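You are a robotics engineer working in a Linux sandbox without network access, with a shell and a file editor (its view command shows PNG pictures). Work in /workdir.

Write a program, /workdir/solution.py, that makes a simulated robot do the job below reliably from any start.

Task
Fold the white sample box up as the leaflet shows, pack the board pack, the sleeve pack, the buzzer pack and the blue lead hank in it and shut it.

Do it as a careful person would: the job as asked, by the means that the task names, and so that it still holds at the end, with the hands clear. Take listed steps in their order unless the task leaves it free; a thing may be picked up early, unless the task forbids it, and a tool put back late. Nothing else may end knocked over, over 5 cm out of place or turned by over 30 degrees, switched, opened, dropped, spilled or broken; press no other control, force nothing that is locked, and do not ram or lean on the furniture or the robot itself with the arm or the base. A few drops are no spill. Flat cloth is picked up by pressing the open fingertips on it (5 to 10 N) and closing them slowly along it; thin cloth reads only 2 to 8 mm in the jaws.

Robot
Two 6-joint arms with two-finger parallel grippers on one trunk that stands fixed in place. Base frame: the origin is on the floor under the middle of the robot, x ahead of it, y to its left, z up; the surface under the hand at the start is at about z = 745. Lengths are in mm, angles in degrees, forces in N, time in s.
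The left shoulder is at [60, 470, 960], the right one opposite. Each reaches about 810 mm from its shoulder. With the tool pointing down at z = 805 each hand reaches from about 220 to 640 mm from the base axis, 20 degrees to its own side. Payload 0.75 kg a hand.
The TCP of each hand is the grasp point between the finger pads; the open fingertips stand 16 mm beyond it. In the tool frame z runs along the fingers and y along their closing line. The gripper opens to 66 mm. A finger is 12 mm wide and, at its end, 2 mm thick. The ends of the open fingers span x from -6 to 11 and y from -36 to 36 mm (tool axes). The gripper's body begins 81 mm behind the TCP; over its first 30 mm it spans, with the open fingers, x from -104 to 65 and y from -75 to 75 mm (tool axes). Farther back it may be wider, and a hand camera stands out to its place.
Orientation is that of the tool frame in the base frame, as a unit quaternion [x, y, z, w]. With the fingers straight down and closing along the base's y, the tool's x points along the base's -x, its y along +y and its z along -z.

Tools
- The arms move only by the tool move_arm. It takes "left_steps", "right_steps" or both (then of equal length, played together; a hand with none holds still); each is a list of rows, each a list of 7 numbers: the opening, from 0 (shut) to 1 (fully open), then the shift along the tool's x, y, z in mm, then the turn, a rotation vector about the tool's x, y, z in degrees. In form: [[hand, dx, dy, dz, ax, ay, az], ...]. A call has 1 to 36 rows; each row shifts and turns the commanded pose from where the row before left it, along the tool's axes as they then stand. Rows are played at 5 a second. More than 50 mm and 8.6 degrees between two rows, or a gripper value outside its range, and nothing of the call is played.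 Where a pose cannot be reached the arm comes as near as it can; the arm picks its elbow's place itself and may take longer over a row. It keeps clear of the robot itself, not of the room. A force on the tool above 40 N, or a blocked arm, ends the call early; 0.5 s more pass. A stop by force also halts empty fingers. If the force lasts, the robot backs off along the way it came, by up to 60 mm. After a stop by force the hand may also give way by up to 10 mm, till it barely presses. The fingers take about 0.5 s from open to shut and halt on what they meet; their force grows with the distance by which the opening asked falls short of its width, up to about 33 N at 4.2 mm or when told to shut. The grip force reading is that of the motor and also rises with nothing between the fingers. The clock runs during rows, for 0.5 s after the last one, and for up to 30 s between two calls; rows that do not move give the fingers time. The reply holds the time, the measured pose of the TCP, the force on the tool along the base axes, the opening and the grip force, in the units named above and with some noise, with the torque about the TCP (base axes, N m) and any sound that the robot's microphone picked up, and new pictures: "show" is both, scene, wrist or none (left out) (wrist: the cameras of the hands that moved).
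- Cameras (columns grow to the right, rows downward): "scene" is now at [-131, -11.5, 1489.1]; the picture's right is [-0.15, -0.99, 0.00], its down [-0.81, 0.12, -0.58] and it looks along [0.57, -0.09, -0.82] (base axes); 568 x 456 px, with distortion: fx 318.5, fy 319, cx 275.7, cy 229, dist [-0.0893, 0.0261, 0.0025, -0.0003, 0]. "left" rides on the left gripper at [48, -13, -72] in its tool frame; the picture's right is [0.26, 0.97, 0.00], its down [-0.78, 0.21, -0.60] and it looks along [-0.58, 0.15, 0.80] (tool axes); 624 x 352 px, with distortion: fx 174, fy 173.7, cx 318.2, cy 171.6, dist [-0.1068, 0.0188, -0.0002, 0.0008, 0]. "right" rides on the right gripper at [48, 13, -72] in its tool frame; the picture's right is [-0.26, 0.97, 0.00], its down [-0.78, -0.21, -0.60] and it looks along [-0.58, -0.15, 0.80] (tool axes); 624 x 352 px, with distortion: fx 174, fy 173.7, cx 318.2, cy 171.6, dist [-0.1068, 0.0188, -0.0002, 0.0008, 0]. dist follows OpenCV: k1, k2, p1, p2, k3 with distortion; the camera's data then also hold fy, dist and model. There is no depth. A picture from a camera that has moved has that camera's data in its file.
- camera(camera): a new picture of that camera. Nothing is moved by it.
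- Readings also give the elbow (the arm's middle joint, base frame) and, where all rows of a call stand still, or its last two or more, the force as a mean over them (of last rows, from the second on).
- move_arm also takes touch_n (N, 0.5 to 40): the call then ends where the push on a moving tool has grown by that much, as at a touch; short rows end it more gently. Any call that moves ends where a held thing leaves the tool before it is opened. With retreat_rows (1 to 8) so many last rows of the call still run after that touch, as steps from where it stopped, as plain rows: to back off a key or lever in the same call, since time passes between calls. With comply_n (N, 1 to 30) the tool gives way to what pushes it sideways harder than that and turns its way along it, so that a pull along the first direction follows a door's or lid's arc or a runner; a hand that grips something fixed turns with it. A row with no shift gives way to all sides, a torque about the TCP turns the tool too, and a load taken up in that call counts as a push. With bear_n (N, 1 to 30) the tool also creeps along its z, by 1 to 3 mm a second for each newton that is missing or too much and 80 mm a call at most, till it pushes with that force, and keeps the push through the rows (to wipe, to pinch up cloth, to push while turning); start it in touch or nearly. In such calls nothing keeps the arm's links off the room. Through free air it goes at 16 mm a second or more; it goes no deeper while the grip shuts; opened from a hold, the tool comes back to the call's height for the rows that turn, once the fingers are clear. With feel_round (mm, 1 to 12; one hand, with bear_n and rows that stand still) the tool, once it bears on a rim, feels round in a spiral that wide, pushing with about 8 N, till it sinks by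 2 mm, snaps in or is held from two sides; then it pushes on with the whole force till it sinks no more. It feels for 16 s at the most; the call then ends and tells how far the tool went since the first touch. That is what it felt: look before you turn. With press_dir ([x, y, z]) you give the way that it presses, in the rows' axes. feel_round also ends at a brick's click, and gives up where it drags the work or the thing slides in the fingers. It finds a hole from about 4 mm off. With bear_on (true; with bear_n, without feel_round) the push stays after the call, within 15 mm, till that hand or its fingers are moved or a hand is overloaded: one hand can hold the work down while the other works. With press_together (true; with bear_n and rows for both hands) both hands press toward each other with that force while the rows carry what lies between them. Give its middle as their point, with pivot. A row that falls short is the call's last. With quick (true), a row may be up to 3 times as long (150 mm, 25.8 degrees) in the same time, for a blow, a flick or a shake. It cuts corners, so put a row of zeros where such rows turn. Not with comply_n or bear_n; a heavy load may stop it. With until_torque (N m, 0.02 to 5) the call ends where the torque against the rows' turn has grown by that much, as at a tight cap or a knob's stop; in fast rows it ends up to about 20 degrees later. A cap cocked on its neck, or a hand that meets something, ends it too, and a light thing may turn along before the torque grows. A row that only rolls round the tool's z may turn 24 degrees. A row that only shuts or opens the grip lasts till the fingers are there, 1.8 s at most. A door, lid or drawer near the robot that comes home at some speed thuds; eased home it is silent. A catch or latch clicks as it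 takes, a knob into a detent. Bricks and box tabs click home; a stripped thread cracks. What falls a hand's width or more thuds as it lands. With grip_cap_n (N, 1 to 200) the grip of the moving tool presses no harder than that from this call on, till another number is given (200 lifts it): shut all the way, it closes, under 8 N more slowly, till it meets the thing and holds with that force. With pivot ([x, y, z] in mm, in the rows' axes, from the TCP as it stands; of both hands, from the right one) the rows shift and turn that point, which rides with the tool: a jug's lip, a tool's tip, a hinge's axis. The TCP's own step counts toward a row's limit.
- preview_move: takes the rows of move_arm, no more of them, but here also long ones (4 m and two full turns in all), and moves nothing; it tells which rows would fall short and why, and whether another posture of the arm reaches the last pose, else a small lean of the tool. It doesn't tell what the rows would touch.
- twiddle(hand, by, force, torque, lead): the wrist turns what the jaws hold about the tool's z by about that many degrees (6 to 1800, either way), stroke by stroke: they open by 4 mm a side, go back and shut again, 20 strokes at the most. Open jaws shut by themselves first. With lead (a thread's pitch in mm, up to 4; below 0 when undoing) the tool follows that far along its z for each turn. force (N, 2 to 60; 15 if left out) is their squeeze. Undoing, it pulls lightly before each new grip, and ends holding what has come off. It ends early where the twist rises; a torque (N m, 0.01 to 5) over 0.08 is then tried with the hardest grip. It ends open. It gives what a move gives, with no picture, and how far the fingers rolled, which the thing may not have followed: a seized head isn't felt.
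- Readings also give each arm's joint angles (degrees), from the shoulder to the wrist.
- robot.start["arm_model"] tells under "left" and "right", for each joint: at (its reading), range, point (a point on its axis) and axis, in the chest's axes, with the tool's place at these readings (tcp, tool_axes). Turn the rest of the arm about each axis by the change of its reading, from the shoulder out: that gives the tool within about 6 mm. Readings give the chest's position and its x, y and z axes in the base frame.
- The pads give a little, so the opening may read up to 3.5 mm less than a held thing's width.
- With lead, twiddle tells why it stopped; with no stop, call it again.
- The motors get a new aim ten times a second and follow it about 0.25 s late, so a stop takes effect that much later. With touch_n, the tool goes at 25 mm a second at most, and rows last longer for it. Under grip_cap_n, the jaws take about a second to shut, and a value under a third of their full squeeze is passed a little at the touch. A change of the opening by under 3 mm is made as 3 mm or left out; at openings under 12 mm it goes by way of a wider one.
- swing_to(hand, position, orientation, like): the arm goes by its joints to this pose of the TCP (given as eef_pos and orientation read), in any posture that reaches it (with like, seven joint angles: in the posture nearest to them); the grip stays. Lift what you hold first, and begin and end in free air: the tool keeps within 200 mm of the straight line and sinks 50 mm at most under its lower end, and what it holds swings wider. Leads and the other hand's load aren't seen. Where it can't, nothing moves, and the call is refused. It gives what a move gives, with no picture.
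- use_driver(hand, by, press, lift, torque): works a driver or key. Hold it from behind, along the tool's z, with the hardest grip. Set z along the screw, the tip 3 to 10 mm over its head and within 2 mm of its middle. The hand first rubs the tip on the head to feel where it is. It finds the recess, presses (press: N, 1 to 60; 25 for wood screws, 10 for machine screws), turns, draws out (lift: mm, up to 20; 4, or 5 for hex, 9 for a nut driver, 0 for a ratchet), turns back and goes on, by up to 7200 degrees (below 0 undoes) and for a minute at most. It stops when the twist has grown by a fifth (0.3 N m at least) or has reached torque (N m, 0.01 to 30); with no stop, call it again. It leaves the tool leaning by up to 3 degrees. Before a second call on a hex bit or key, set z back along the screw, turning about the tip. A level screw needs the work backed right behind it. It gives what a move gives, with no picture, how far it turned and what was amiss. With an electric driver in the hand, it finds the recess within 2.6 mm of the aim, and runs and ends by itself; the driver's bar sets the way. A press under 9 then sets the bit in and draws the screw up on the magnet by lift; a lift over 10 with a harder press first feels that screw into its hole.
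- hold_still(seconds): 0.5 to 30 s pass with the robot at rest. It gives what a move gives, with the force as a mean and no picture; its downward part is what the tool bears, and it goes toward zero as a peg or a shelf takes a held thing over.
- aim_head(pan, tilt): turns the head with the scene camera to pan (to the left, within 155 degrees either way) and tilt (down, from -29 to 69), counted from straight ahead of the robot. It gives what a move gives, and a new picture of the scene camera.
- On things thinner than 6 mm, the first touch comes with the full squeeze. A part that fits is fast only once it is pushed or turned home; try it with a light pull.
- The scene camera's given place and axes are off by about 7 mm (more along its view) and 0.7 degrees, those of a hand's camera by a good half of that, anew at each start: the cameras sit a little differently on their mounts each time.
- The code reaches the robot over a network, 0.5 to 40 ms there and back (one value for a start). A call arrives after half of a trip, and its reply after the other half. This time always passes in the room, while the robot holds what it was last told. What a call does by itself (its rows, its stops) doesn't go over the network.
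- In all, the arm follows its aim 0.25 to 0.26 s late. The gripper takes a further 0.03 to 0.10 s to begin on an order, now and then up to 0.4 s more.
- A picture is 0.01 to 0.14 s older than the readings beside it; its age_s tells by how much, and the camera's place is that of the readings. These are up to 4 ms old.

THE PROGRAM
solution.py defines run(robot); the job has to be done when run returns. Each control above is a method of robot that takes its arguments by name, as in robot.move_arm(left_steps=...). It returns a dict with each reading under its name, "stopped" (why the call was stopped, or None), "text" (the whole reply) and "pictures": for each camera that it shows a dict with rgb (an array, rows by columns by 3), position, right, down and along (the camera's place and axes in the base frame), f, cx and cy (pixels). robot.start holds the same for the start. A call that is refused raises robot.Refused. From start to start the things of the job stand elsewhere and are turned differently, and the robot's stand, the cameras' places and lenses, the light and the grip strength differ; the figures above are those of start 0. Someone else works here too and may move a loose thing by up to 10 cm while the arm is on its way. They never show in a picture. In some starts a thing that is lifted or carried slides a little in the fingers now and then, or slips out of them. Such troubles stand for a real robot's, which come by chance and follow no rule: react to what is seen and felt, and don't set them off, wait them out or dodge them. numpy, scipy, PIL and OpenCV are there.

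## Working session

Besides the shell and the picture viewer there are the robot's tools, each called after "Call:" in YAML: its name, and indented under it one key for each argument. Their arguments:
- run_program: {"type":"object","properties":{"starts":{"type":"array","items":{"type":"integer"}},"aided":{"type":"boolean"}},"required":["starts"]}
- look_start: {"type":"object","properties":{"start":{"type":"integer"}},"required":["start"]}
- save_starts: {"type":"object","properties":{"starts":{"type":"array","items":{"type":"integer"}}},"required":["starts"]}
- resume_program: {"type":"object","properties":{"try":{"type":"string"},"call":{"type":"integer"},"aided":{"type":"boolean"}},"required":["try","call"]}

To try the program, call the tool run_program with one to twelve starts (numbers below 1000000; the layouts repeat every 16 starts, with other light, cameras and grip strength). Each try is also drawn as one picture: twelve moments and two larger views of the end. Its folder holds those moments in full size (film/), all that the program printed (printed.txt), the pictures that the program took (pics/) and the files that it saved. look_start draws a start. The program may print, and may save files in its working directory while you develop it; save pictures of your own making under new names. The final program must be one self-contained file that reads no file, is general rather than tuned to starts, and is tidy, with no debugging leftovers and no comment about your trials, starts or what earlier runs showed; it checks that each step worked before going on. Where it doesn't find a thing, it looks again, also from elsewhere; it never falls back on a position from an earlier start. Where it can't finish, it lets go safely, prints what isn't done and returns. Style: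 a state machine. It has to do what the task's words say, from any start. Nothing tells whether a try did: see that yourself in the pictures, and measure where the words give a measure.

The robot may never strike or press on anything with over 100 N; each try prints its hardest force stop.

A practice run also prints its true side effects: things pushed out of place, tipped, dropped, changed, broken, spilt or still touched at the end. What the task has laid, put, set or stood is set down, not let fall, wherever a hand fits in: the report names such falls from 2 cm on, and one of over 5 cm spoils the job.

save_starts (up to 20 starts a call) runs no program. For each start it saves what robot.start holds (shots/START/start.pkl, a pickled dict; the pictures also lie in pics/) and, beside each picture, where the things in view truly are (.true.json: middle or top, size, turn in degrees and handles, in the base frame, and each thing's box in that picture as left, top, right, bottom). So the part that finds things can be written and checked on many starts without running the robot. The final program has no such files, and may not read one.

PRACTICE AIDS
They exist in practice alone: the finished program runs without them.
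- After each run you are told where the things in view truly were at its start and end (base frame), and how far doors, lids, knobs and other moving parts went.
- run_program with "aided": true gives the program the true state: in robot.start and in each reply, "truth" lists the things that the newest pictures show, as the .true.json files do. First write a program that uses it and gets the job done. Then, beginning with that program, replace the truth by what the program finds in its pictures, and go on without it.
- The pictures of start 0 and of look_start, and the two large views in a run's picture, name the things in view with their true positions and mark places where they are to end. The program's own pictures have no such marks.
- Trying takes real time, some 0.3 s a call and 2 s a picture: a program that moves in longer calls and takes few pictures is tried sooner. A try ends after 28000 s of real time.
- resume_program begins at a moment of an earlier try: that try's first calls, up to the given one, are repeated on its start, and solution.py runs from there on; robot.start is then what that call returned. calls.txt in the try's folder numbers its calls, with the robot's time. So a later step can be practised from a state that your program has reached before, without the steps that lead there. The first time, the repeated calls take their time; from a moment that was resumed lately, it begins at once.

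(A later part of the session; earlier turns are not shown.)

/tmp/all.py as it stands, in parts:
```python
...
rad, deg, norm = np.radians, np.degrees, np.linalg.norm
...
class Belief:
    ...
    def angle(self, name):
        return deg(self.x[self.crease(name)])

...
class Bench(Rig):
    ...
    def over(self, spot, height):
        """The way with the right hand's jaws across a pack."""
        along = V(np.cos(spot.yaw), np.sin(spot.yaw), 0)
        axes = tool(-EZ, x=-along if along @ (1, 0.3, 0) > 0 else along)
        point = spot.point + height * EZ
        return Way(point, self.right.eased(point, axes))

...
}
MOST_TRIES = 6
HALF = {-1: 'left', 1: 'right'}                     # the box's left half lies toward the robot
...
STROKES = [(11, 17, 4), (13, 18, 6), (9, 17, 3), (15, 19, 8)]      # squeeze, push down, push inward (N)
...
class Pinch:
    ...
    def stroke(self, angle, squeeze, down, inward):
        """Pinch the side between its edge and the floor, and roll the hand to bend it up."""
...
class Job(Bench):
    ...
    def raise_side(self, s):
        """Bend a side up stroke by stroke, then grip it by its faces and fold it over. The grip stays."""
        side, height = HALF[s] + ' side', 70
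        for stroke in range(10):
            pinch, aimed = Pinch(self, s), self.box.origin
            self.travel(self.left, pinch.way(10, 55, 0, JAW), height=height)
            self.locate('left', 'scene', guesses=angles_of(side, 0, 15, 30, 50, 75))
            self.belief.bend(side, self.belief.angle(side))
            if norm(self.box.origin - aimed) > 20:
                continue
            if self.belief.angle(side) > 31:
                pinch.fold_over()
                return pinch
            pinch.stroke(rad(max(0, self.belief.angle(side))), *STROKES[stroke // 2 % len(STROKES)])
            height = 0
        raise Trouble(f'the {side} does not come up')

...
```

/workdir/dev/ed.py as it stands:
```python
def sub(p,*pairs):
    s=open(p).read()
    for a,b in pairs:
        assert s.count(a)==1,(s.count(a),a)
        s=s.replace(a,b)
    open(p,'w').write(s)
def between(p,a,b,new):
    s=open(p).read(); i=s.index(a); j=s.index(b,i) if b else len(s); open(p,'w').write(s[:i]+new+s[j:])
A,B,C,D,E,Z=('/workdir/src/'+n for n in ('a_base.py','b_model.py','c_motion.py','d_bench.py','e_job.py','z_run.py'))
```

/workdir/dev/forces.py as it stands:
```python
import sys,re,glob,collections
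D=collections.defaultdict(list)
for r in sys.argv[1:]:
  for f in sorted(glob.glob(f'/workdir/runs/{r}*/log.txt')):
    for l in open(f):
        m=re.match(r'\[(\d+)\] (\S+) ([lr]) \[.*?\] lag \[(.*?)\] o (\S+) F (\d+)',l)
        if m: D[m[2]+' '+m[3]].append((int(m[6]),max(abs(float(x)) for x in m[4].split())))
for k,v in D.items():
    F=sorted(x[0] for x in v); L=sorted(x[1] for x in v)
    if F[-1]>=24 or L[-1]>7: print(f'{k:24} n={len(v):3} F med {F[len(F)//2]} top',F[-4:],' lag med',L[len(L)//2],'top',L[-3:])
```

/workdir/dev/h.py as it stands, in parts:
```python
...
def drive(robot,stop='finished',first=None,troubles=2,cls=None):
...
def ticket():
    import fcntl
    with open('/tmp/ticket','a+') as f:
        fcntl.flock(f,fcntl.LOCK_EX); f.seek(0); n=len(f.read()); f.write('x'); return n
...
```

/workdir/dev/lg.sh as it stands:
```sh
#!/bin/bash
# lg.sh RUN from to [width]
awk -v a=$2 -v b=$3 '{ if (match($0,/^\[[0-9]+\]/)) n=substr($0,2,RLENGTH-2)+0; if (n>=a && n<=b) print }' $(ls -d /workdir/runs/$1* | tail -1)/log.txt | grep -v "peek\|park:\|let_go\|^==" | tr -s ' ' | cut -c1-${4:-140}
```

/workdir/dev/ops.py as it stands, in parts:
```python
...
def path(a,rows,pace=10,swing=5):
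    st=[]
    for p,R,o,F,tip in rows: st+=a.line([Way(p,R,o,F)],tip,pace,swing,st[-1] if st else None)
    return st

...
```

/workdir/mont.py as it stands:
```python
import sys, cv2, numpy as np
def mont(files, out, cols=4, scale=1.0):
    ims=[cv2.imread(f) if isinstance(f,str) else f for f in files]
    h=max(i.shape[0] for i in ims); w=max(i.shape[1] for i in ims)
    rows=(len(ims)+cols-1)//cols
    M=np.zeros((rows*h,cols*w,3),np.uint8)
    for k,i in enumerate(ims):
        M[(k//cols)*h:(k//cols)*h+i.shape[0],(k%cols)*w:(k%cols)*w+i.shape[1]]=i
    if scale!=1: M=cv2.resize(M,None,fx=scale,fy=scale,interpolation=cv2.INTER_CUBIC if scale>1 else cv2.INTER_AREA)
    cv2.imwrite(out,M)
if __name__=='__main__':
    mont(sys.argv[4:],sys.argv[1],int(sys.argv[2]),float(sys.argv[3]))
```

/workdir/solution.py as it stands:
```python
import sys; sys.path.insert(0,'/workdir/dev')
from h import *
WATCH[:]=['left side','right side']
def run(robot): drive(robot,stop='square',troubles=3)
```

Call:
run_program:
  starts: [330012,410012,510000,260005]
  aided: true

```text
start 330012: the program ran to its end; ended at 279 s after 135 calls; force stops 2, the hardest at 40 N; side effects: none; picture: runs/094_start330012/film.png
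truly, at the start (base frame, mm): white sample box middle [400.0, 238.0, 746.0], turned -30.0 degrees; board pack middle [374.0, -273.0, 755.0], turned -55.0 degrees; white sample box inside top [401.0, 239.0, 748.0], turned -30.0 degrees; sleeve pack middle [303.0, -136.0, 754.0], turned 107.0 degrees; buzzer pack middle [630.0, -167.0, 754.0], turned 74.0 degrees; blue lead hank middle [383.0, -21.0, 755.0], turned 103.0 degrees; white sample box front wall middle [347.0, 147.0, 746.0], turned to -0.0 degrees (shut 90.0, open 0.0); white sample box wall top middle [332.0, 122.0, 746.0], turned to -0.0 degrees (shut 90.0, open 0.0); white sample box left side middle [303.0, 294.0, 746.0], turned to -0.0 degrees (shut 90.0, open 0.0); white sample box left front ear middle [250.0, 204.0, 746.0], turned to -0.0 degrees (shut 90.0, open 0.0); white sample box inner wall middle [318.0, 98.0, 746.0], turned to -0.0 degrees (shut 90.0, open 0.0); white sample box right side middle [497.0, 181.0, 746.0], turned to 0.0 degrees (shut 90.0, open 0.0); white sample box right front ear middle [444.0, 90.0, 746.0], turned to -0.0 degrees (shut 90.0, open 0.0); white sample box back wall middle [453.0, 328.0, 746.0], turned to -0.0 degrees (shut 90.0, open 0.0); white sample box left back ear middle [356.0, 384.0, 746.0], turned to 0.0 degrees (shut 90.0, open 0.0); white sample box right back ear middle [550.0, 271.0, 746.0], turned to 0.0 degrees (shut 90.0, open 0.0)
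truly, at the end (base frame, mm): white sample box middle [380.0, 205.0, 747.0], turned 0.0 degrees; board pack middle [374.0, -273.0, 755.0], turned -55.0 degrees; white sample box inside top [380.0, 207.0, 748.0], turned 0.0 degrees; sleeve pack middle [305.0, -336.0, 754.0], turned 179.0 degrees; buzzer pack middle [630.0, -167.0, 754.0], turned 74.0 degrees; blue lead hank middle [304.0, -216.0, 755.0], turned 179.0 degrees; white sample box right side middle [473.0, 205.0, 771.0], turned to 75.2 degrees (shut 90.0, open 0.0); white sample box right back ear middle [473.0, 309.0, 771.0], turned to 0.2 degrees (shut 90.0, open 0.0); white sample box right front ear middle [473.0, 100.0, 771.0], turned to 0.0 degrees (shut 90.0, open 0.0); white sample box back wall middle [380.0, 310.0, 747.0], turned to -0.1 degrees (shut 90.0, open 0.0); white sample box front wall middle [380.0, 100.0, 747.0], turned to 0.5 degrees (shut 90.0, open 0.0); white sample box wall top middle [379.0, 72.0, 747.0], turned to -0.1 degrees (shut 90.0, open 0.0); white sample box left side middle [286.0, 206.0, 771.0], turned to 73.9 degrees (shut 90.0, open 0.0); white sample box inner wall middle [379.0, 43.0, 747.0], turned to -0.1 degrees (shut 90.0, open 0.0); white sample box right lid wing middle [482.0, 412.0, 747.0], turned to 0.1 degrees (shut 90.0, open 0.0); white sample box left back ear middle [287.0, 310.0, 771.0], turned to 0.1 degrees (shut 90.0, open 0.0)
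truly, parts that move: white sample box front wall turns from 90 (shut) to 0 (open) degrees: -0 at the start, -0.1 to 0.6 on the way, 0.5 at the end; white sample box wall top turns from 90 (shut) to 0 (open) degrees: -0 at the start, -0.1 to -0 on the way, -0.1 at the end; white sample box left side turns from 90 (shut) to 0 (open) degrees: -0 at the start, -0 to 130.7 on the way, 73.9 at the end; white sample box left front ear turns from 90 (shut) to 0 (open) degrees: -0 at the start, -0.3 to -0 on the way, -0.3 at the end; white sample box inner wall turns from 90 (shut) to 0 (open) degrees: -0 at the start, -0.1 to -0 on the way, -0.1 at the end; white sample box right side turns from 90 (shut) to 0 (open) degrees: 0 at the start, 0 to 131.2 on the way, 75.2 at the end; white sample box right front ear turns from 90 (shut) to 0 (open) degrees: -0 at the start, -0 to 0.4 on the way, 0 at the end; white sample box back wall turns from 90 (shut) to 0 (open) degrees: -0 at the start, -0.7 to 0.2 on the way, -0.1 at the end
TROUBLE in sides call 65: a move ended early: stopped in row 7 (left hand): the force on the tool passed its limit at 40 N (the readings are from after the stop); the commanded pose is now the measured one [1290, 1272, 1172, 828, 822]
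TROUBLE in sides call 82: a move ended early: stopped in row 14 (left hand): the force on the tool passed its limit at 40 N (the readings are from after the stop); the commanded pose is now the measured one [1290, 1272, 1179, 828, 822]
ended at square t 279 calls 135 real 141

start 410012: the program ran to its end; ended at 221 s after 98 calls; force stops 0; side effects: none; picture: runs/094_start410012/film.png
truly, at the start (base frame, mm): white sample box middle [400.0, 238.0, 746.0], turned -30.0 degrees; board pack middle [374.0, -273.0, 755.0], turned -55.0 degrees; white sample box inside top [401.0, 239.0, 748.0], turned -30.0 degrees; sleeve pack middle [303.0, -136.0, 754.0], turned 107.0 degrees; buzzer pack middle [630.0, -167.0, 754.0], turned 74.0 degrees; blue lead hank middle [383.0, -21.0, 755.0], turned 103.0 degrees; white sample box inner wall middle [318.0, 98.0, 746.0], turned to -0.0 degrees (shut 90.0, open 0.0); white sample box wall top middle [332.0, 122.0, 746.0], turned to -0.0 degrees (shut 90.0, open 0.0); white sample box left front ear middle [250.0, 204.0, 746.0], turned to -0.0 degrees (shut 90.0, open 0.0); white sample box front wall middle [347.0, 147.0, 746.0], turned to -0.0 degrees (shut 90.0, open 0.0); white sample box left side middle [303.0, 294.0, 746.0], turned to -0.0 degrees (shut 90.0, open 0.0); white sample box right front ear middle [444.0, 90.0, 746.0], turned to -0.0 degrees (shut 90.0, open 0.0); white sample box right side middle [497.0, 181.0, 746.0], turned to 0.0 degrees (shut 90.0, open 0.0); white sample box left back ear middle [356.0, 384.0, 746.0], turned to 0.0 degrees (shut 90.0, open 0.0); white sample box back wall middle [453.0, 328.0, 746.0], turned to -0.0 degrees (shut 90.0, open 0.0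)
truly, at the end (base frame, mm): white sample box middle [381.0, 204.0, 747.0], turned 0.0 degrees; board pack middle [374.0, -273.0, 755.0], turned -55.0 degrees; white sample box inside top [381.0, 206.0, 748.0], turned 0.0 degrees; sleeve pack middle [306.0, -334.0, 754.0], turned 179.0 degrees; buzzer pack middle [630.0, -167.0, 754.0], turned 74.0 degrees; blue lead hank middle [304.0, -214.0, 755.0], turned 180.0 degrees; white sample box right side middle [474.0, 204.0, 771.0], turned to 74.9 degrees (shut 90.0, open 0.0); white sample box right back ear middle [474.0, 308.0, 771.0], turned to 0.3 degrees (shut 90.0, open 0.0); white sample box right front ear middle [474.0, 99.0, 771.0], turned to 0.2 degrees (shut 90.0, open 0.0); white sample box back wall middle [381.0, 309.0, 747.0], turned to -0.1 degrees (shut 90.0, open 0.0); white sample box front wall middle [381.0, 100.0, 747.0], turned to 0.3 degrees (shut 90.0, open 0.0); white sample box wall top middle [380.0, 71.0, 747.0], turned to -0.0 degrees (shut 90.0, open 0.0); white sample box left side middle [287.0, 205.0, 771.0], turned to 73.8 degrees (shut 90.0, open 0.0); white sample box left back ear middle [287.0, 309.0, 771.0], turned to 0.0 degrees (shut 90.0, open 0.0); white sample box inner wall middle [380.0, 42.0, 747.0], turned to -0.0 degrees (shut 90.0, open 0.0); white sample box right lid wing middle [483.0, 412.0, 747.0], turned to 0.1 degrees (shut 90.0, open 0.0)
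truly, parts that move: white sample box inner wall turns from 90 (shut) to 0 (open) degrees: -0 at the start, -0.1 to -0 on the way, -0 at the end; white sample box wall top turns from 90 (shut) to 0 (open) degrees: -0 at the start, -0.1 to -0 on the way, -0 at the end; white sample box left front ear turns from 90 (shut) to 0 (open) degrees: -0 at the start, -0.2 to -0 on the way, -0.2 at the end; white sample box front wall turns from 90 (shut) to 0 (open) degrees: -0 at the start, -0.2 to 0.6 on the way, 0.3 at the end; white sample box left side turns from 90 (shut) to 0 (open) degrees: -0 at the start, -0 to 130.2 on the way, 73.8 at the end; white sample box right front ear turns from 90 (shut) to 0 (open) degrees: -0 at the start, -0 to 0.6 on the way, 0.2 at the end; white sample box right side turns from 90 (shut) to 0 (open) degrees: 0 at the start, 0 to 130.4 on the way, 74.9 at the end; white sample box left back ear turns from 90 (shut) to 0 (open) degrees: 0 at the start, 0 to 0.1 on the way, 0 at the end
ended at square t 221 calls 98 real 112

start 510000: the program ran to its end; ended at 235 s after 111 calls; force stops 0; side effects: none; picture: runs/094_start510000/film.png
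truly, at the start (base frame, mm): white sample box middle [323.0, 157.0, 746.0], turned -15.0 degrees; board pack middle [537.0, -38.0, 755.0], turned 11.0 degrees; white sample box inside top [324.0, 159.0, 748.0], turned -15.0 degrees; sleeve pack middle [432.0, -53.0, 754.0], turned 56.0 degrees; buzzer pack middle [495.0, -153.0, 754.0], turned -14.0 degrees; blue lead hank middle [323.0, -251.0, 755.0], turned 108.0 degrees; white sample box front wall middle [295.0, 56.0, 746.0], turned to -0.0 degrees (shut 90.0, open 0.0); white sample box right side middle [431.0, 127.0, 746.0], turned to 0.0 degrees (shut 90.0, open 0.0); white sample box wall top middle [288.0, 28.0, 746.0], turned to -0.0 degrees (shut 90.0, open 0.0); white sample box right front ear middle [403.0, 26.0, 746.0], turned to -0.0 degrees (shut 90.0, open 0.0); white sample box inner wall middle [280.0, 1.0, 746.0], turned to -0.0 degrees (shut 90.0, open 0.0); white sample box left side middle [215.0, 187.0, 746.0], turned to -0.0 degrees (shut 90.0, open 0.0); white sample box back wall middle [351.0, 258.0, 746.0], turned to -0.0 degrees (shut 90.0, open 0.0); white sample box left front ear middle [187.0, 85.0, 746.0], turned to -0.0 degrees (shut 90.0, open 0.0); white sample box right back ear middle [459.0, 228.0, 746.0], turned to 0.0 degrees (shut 90.0, open 0.0); white sample box left back ear middle [243.0, 287.0, 746.0], turned to 0.0 degrees (shut 90.0, open 0.0)
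truly, at the end (base frame, mm): white sample box middle [374.0, 201.0, 747.0], turned 0.0 degrees; board pack middle [296.0, -379.0, 755.0], turned 1.0 degrees; white sample box inside top [374.0, 203.0, 748.0], turned 0.0 degrees; sleeve pack middle [417.0, -239.0, 754.0], turned -2.0 degrees; buzzer pack middle [379.0, -329.0, 754.0], turned 1.0 degrees; blue lead hank middle [323.0, -251.0, 755.0], turned 108.0 degrees; white sample box left side middle [281.0, 202.0, 771.0], turned to 75.1 degrees (shut 90.0, open 0.0); white sample box left back ear middle [281.0, 306.0, 771.0], turned to 0.1 degrees (shut 90.0, open 0.0); white sample box left front ear middle [281.0, 97.0, 771.0], turned to -0.1 degrees (shut 90.0, open 0.0); white sample box back wall middle [374.0, 306.0, 747.0], turned to -0.1 degrees (shut 90.0, open 0.0); white sample box front wall middle [374.0, 96.0, 747.0], turned to 0.3 degrees (shut 90.0, open 0.0); white sample box wall top middle [374.0, 68.0, 747.0], turned to -0.0 degrees (shut 90.0, open 0.0); white sample box right side middle [468.0, 201.0, 771.0], turned to 74.2 degrees (shut 90.0, open 0.0); white sample box inner wall middle [373.0, 39.0, 747.0], turned to -0.0 degrees (shut 90.0, open 0.0); white sample box right back ear middle [468.0, 305.0, 771.0], turned to 0.2 degrees (shut 90.0, open 0.0); white sample box right front ear middle [467.0, 96.0, 771.0], turned to -0.1 degrees (shut 90.0, open 0.0)
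truly, parts that move: white sample box front wall turns from 90 (shut) to 0 (open) degrees: -0 at the start, -0.1 to 0.6 on the way, 0.3 at the end; white sample box right side turns from 90 (shut) to 0 (open) degrees: 0 at the start, 0 to 130.9 on the way, 74.2 at the end; white sample box wall top turns from 90 (shut) to 0 (open) degrees: -0 at the start, -0.1 to -0 on the way, -0 at the end; white sample box right front ear turns from 90 (shut) to 0 (open) degrees: -0 at the start, -0.1 to -0 on the way, -0.1 at the end; white sample box inner wall turns from 90 (shut) to 0 (open) degrees: -0 at the start, -0.1 to -0 on the way, -0 at the end; white sample box left side turns from 90 (shut) to 0 (open) degrees: -0 at the start, -0 to 130.9 on the way, 75.1 at the end; white sample box back wall turns from 90 (shut) to 0 (open) degrees: -0 at the start, -0.5 to 0.2 on the way, -0.1 at the end; white sample box left front ear turns from 90 (shut) to 0 (open) degrees: -0 at the start, -0.1 to 0.2 on the way, -0.1 at the end
ended at square t 235 calls 111 real 119

start 260005: the program ran to its end; ended at 203 s after 95 calls; force stops 0; side effects: none; picture: runs/094_start260005/film.png
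truly, at the start (base frame, mm): white sample box middle [328.0, 86.0, 746.0], turned 12.0 degrees; board pack middle [330.0, -187.0, 755.0], turned 115.0 degrees; white sample box inside top [327.0, 88.0, 748.0], turned 12.0 degrees; sleeve pack middle [494.0, -329.0, 754.0], turned 46.0 degrees; buzzer pack middle [497.0, -119.0, 754.0], turned -140.0 degrees; blue lead hank middle [318.0, -301.0, 755.0], turned -18.0 degrees; white sample box front wall middle [350.0, -16.0, 746.0], turned to -0.0 degrees (shut 90.0, open 0.0); white sample box wall top middle [356.0, -44.0, 746.0], turned to -0.0 degrees (shut 90.0, open 0.0); white sample box inner wall middle [362.0, -72.0, 746.0], turned to -0.0 degrees (shut 90.0, open 0.0); white sample box right front ear middle [459.0, 7.0, 746.0], turned to -0.0 degrees (shut 90.0, open 0.0); white sample box right side middle [438.0, 110.0, 746.0], turned to -0.0 degrees (shut 90.0, open 0.0); white sample box left front ear middle [240.0, -40.0, 746.0], turned to -0.0 degrees (shut 90.0, open 0.0); white sample box left side middle [218.0, 63.0, 746.0], turned to 0.0 degrees (shut 90.0, open 0.0); white sample box back wall middle [306.0, 189.0, 746.0], turned to -0.0 degrees (shut 90.0, open 0.0); white sample box right back ear middle [416.0, 212.0, 746.0], turned to 0.0 degrees (shut 90.0, open 0.0); white sample box left back ear middle [197.0, 165.0, 746.0], turned to 0.0 degrees (shut 90.0, open 0.0)
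truly, at the end (base frame, mm): white sample box middle [373.0, 203.0, 747.0], turned 0.0 degrees; board pack middle [330.0, -187.0, 755.0], turned 115.0 degrees; white sample box inside top [373.0, 205.0, 748.0], turned 0.0 degrees; sleeve pack middle [494.0, -329.0, 754.0], turned 46.0 degrees; buzzer pack middle [410.0, -286.0, 754.0], turned -176.0 degrees; blue lead hank middle [318.0, -301.0, 755.0], turned -18.0 degrees; white sample box left side middle [280.0, 203.0, 771.0], turned to 74.9 degrees (shut 90.0, open 0.0); white sample box left back ear middle [280.0, 308.0, 771.0], turned to 0.2 degrees (shut 90.0, open 0.0); white sample box left front ear middle [280.0, 98.0, 771.0], turned to 0.1 degrees (shut 90.0, open 0.0); white sample box back wall middle [373.0, 308.0, 747.0], turned to -0.1 degrees (shut 90.0, open 0.0); white sample box front wall middle [373.0, 98.0, 747.0], turned to 0.5 degrees (shut 90.0, open 0.0); white sample box wall top middle [373.0, 70.0, 747.0], turned to 0.0 degrees (shut 90.0, open 0.0); white sample box right side middle [466.0, 203.0, 771.0], turned to 74.3 degrees (shut 90.0, open 0.0); white sample box inner wall middle [373.0, 41.0, 747.0], turned to -0.0 degrees (shut 90.0, open 0.0); white sample box right back ear middle [466.0, 307.0, 771.0], turned to 0.1 degrees (shut 90.0, open 0.0); white sample box right front ear middle [466.0, 98.0, 771.0], turned to -0.1 degrees (shut 90.0, open 0.0)
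truly, parts that move: white sample box front wall turns from 90 (shut) to 0 (open) degrees: -0 at the start, -0 to 0.6 on the way, 0.5 at the end; white sample box wall top turns from 90 (shut) to 0 (open) degrees: -0 at the start, -0.1 to -0 on the way, 0 at the end; white sample box inner wall turns from 90 (shut) to 0 (open) degrees: -0 at the start, -0 to -0 on the way, -0 at the end; white sample box right front ear turns from 90 (shut) to 0 (open) degrees: -0 at the start, -0.1 to -0 on the way, -0.1 at the end; white sample box right side turns from 90 (shut) to 0 (open) degrees: -0 at the start, -0 to 131.1 on the way, 74.3 at the end; white sample box left front ear turns from 90 (shut) to 0 (open) degrees: -0 at the start, -0 to 0.3 on the way, 0.1 at the end; white sample box left side turns from 90 (shut) to 0 (open) degrees: 0 at the start, 0 to 130.6 on the way, 74.9 at the end; white sample box back wall turns from 90 (shut) to 0 (open) degrees: -0 at the start, -0.7 to 0.1 on the way, -0.1 at the end
ended at square t 203 calls 95 real 106
```

```bash
cd /workdir && cp dev/built_ctx14a.py solution.py; dev/lg.sh 094_start330012 58 135 130 | cut -c1-125; python3 dev/forces.py 091 094 | grep -i "stroke\|fold_over\|sides\|carry"
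```

```text
[59] clear:1244 SEE scene (233, 5) [397.3 237.2 -30.1] err [-2.9 -0.4 0.2] 
 board on_table 0.72 at [ 374. -276.] 128 err [ 0. -3.] 2 tilt 0 z 755.0
 buzzer on_table 0.47 at [ 629. -166.] 75 err [-1. 1.] 1 tilt 0 z 754.0
 blue l on_table 0.54 at [ 301.5 -218.5] 172 err [-2.5 -2.5] -7 tilt 0 z 755.0
 sleeve on_table 0.75 at [ 306.5 -338.5] 0 err [ 1.5 -2.5] 1 tilt 0 z 754.0
[61] sides:1287 SEE scene (222, 5) [397.4 237.2 -30.1] err [-2.8 -0.3 0.2] 
[62] raise_side:1264 l [-76.4 10.3 58.9] lag [-0.1 -0.3 -0.9] o 65.9 F 7 
[63] raise_side:1265 SEE left (131, 1) [397.5 236.9 -30. ] err [-2.7 -0.7 0.2] ls=1/-0
[64] stroke:1171 l [-76.7 10.7 14.4] lag [ 0.7 -0.7 0.6] o 65.9 F 8 
[65] stroke:1172 l [-79.3 9.7 5.8] lag [0. 0. 0.] o 62.2 F 4 
TROUBLE in sides call 65: a move ended early: stopped in row 7 (left hand): the force on the tool passed its limit at 40 N (t
[75] step:1804 SEE scene (238, 5) [397.9 237.1 -30. ] err [-3.1 -0.3 0.3] ls=1/0
[77] sides:1287 SEE scene (231, 5) [398. 237.1 -30. ] err [-3. -0.3 0.3] ls=1/0
[78] raise_side:1264 l [-76.7 10.6 58.4] lag [ 0.2 -0.6 -0.4] o 65.5 F 7 
[79] raise_side:1265 SEE left (128, 2) [398.1 236.8 -29.9] err [-2.9 -0.6 0.3] ls=2/0
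[80] stroke:1171 l [-76. 9.3 14.8] lag [0. 0.7 0.2] o 65.5 F 7 
[81] stroke:1172 l [-79.4 10.1 5.4] lag [ 4.4 -0.1 -2.4] o 60.3 F 35 
[82] stroke:1179 l [-70. 10. 7.1] lag [0. 0. 0.] o 53.5 F 11 ls=45
TROUBLE in sides call 82: a move ended early: stopped in row 14 (left hand): the force on the tool passed its limit at 40 N (
[92] step:1804 SEE scene (176, 6) [407.7 234.1 -29.5] err [-2.6 0.1 0.3] ls=2/20
[94] sides:1287 SEE scene (170, 6) [407.8 233.9 -29.5] err [-2.4 -0.1 0.3] ls=2/20
[95] raise_side:1264 l [-74.6 8.2 58.2] lag [-1.9 1.8 -0.2] o 65.9 F 7 ls=20
[96] raise_side:1265 SEE left (133, 1) [407.6 233.6 -29.4] err [-2.6 -0.4 0.4] ls=21/20
[97] stroke:1171 l [-71.2 8.2 14.7] lag [-1.5 1.8 0.3] o 65.9 F 7 ls=20
[98] stroke:1172 l [-74.3 10.2 5.6] lag [ 2.6 -0.2 -2.6] o 58.8 F 28 ls=20
[99] stroke:1179 l [-63.4 10.6 6.6] lag [-9.5 -0.6 -2. ] o 45.8 F 35 ls=87
[100] stroke:1182 l [-79.3 11.3 16.6] lag [-1.2 -1.3 0.7] o 65.5 F 15 ls=43
[101] raise_side:1264 l [-74.8 12.3 57. ] lag [-1.7 -2.3 1. ] o 65.5 F 13 ls=43
[102] raise_side:1265 SEE left (127, 1) [400.2 240.5 -29.4] err [-2.6 -1.5 0.4] ls=42/43
[103] fold_over:1188 l [-76.6 11.3 15.7] lag [ 0.1 -1.3 -0.7] o 65.5 F 7 ls=43
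[104] fold_over:1189 l [-76.7 11.5 5.5] lag [ 0.2 -1.5 -2.5] o 65.1 F 17 ls=43
[105] fold_over:1190 l [-88.8 10.4 5.6] lag [ 4.7 -0.4 -2.6] o 1.9 F 26 ls=90
[106] fold_over:1195 l [-80.7 9.5 6.5] lag [-3.8 0.5 -2. ] o 2.1 F 25 ls=130
[108] fold_over:1197 l [-84. 9.8 6.8] lag [-0.5 0.2 -0.8] o 1.9 F 13 ls=90
[109] carry:949 l [-65.9 -82.7 7.4] lag [-1.1 -0.1 -0.5] o 1.9 F 12 ls=90
[110] sides:1292 l [-64.8 8.7 78.1] lag [ 2.3 1.3 -0.1] o 52.3 F 8 ls=75
[111] sides:1295 SEE left (123, 1) [383.7 199.1 -0.6] err [-2.9 1.5 0.4] ls=74/75
[112] raise_side:1264 l [72.4 9.5 54.5] lag [4.1 0.5 3.5] o 65.9 F 14 ls=75
[113] raise_side:1265 SEE left (95, 1) [384. 195. -0.7] err [-2.6 -2.6 0.4] rs=1/0 ls=74/75
[114] stroke:1171 l [78.8 6.3 14.5] lag [-2.8 3.7 0.5] o 65.9 F 21 ls=75
[115] stroke:1172 l [77.3 7.4 5.7] lag [-2.3 2.6 -2.7] o 57.5 F 26 ls=75
[116] stroke:1179 l [73.1 8. 0.5] lag [4.4 2. 4. ] o 41.4 F 17 ls=75 rs=17
[117] stroke:1182 l [79.8 10.8 16.8] lag [ 0.7 -0.8 0.6] o 65.9 F 18 ls=75 rs=17
[118] raise_side:1264 l [76.1 10.2 57.4] lag [ 0.4 -0.2 0.6] o 65.9 F 19 ls=75 rs=17
[119] raise_side:1265 SEE left (90, 0) [377.8 197.1 -0.5] err [-2.4 -2.9 0.2] rs=19/17 ls=74/75
[120] stroke:1171 l [73.1 9.5 15. ] lag [ 0.2 0.5 -0. ] o 65.9 F 6 ls=75 rs=17
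[121] stroke:1172 l [73.9 8.8 5.7] lag [-1.6 1.2 -2.7] o 59.6 F 27 ls=75 rs=17
[122] stroke:1179 l [70.5 7. 4.2] lag [2.2 3. 0.4] o 44.1 F 18 ls=74 rs=72
[123] stroke:1182 l [81.6 11.8 18.1] lag [-1.1 -1.8 -0.7] o 65.7 F 17 ls=74 rs=34
[124] raise_side:1264 l [77.6 11.1 58.9] lag [-1.1 -1.1 -0.9] o 65.7 F 20 ls=74 rs=34
[125] raise_side:1265 SEE left (85, 1) [369.9 198. 0.1] err [-3.5 -5. 0.2] rs=33/34 ls=74/74
[126] fold_over:1188 l [76.5 10.7 14.9] lag [-0. -0.7 0.1] o 65.7 F 7 ls=74 rs=34
[127] fold_over:1189 l [76.9 10.3 5.4] lag [-0.4 -0.3 -2.4] o 65.9 F 18 ls=74 rs=34
[128] fold_over:1190 l [88.8 9.8 5.5] lag [-4.7 0.2 -2.5] o 1.9 F 14 ls=74 rs=90
[129] fold_over:1195 l [83.5 10.3 4.9] lag [ 1. -0.3 -0.5] o 2.1 F 12 ls=74 rs=130
[131] fold_over:1197 l [88.1 7.8 14.8] lag [-3.6 2.2 -8.8] o 1.9 F 9 ls=74 rs=88
[132] carry:949 l [89.3 17.8 8.6] lag [ 0. 0.2 -1.7] o 1.9 F 15 ls=74 rs=90
[133] sides:1292 l [63.8 9.1 76.5] lag [-1.3 0.9 1.5] o 52.1 F 9 ls=74 rs=75
[134] sides:1295 SEE left (92, 1) [376.7 202.5 0.1] err [-3.1 -2.5 0.1] rs=74/75 ls=73/74
stroke:1172 l            n= 79 F med 23 top [35, 36, 39, 40]  lag med 2.4 top [7.9, 10.0, 10.5]
stroke:1179 l            n= 78 F med 22 top [34, 35, 35, 38]  lag med 7.9 top [14.7, 16.8, 17.2]
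fold_over:1190 l         n= 32 F med 18 top [23, 26, 28, 29]  lag med 4.7 top [6.9, 7.1, 7.1]
fold_over:1195 l         n= 32 F med 17 top [24, 25, 26, 28]  lag med 2.6 top [3.8, 4.0, 4.9]
fold_over:1197 l         n= 32 F med 13 top [16, 16, 17, 17]  lag med 1.8 top [5.3, 5.6, 8.8]
carry:949 r              n= 60 F med 19 top [23, 23, 24, 24]  lag med 1.2 top [2.6, 2.7, 3.7]
```

```bash
cd /workdir && python3 - <<'EOF'
import sys; sys.path.insert(0,'dev')
from ed import *
sub(E,('''        """Bend a side up stroke by stroke, then grip it by its faces and fold it over. The grip stays."""
        side, height = HALF[s] + ' side', 70
''','''        """Bend a side up stroke by stroke, then grip it by its faces and fold it over. The grip stays.

        After trouble the strokes begin more gently, since in some postures their push comes near the force limit.
        """
        side, height = HALF[s] + ' side', 70
        self.tries[side] += 1
'''),('''            pinch.stroke(rad(max(0, self.belief.angle(side))), *STROKES[stroke // 2 % len(STROKES)])
''','''            squeeze, down, inward = STROKES[stroke // 2 % len(STROKES)]
            ease = np.clip(2.5 * (self.tries[side] - 1) - stroke // 2, 0, 6)
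            pinch.stroke(rad(max(0, self.belief.angle(side))), squeeze, down - ease, inward)
'''),("MOST_TRIES = 6","MOST_TRIES = 8"))
EOF
grep -n "tries" src/*.py
cat > solution.py <<'EOF'
import sys; sys.path.insert(0,'/workdir/dev')
from h import *
WATCH[:]=['left side','right side']
class Eased(Dev):
    def __init__(s,robot):
        super().__init__(robot); s.extra=1+ticket()%2
    def sides(s):
        if s.tries['sides']==1:
            for k in ('left side','right side'): s.tries[k]=s.extra
            print('as if after',s.extra,'troubles')
        return super().sides()
def run(robot): drive(robot,stop='square',troubles=3,cls=Eased)
EOF
rm -f /tmp/ticket; grep -h "^==" runs/094_*/log.txt | grep sides
```

```text
src/b_model.py:221:        """Forget some entries and start them anew."""
src/e_job.py:111:        self.done, self.tries = set(), Counter()
src/e_job.py:166:        self.tries[side] += 1
src/e_job.py:178:            ease = np.clip(2.5 * (self.tries[side] - 1) - stroke // 2, 0, 6)
src/e_job.py:442:        if self.heard.count('click') < 2 and self.tries['lock'] < 3:
src/e_job.py:536:        if self.tries['flap'] and self.see_flap() > 20:
src/e_job.py:557:        for force in V(22, 25) - 2 * self.tries['seat']:
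src/e_job.py:620:            if spot and self.tries['fill'] > 3:
src/z_run.py:22:        self.tries[state] += 1
src/z_run.py:39:    while state != 'finished' and job.tries[state] < MOST_TRIES:
== sides: call 41 t=94
== sides: call 60 t=142
== sides: call 76 t=165
== sides: call 93 t=193
== sides: call 50 t=122
== sides: call 63 t=138
```

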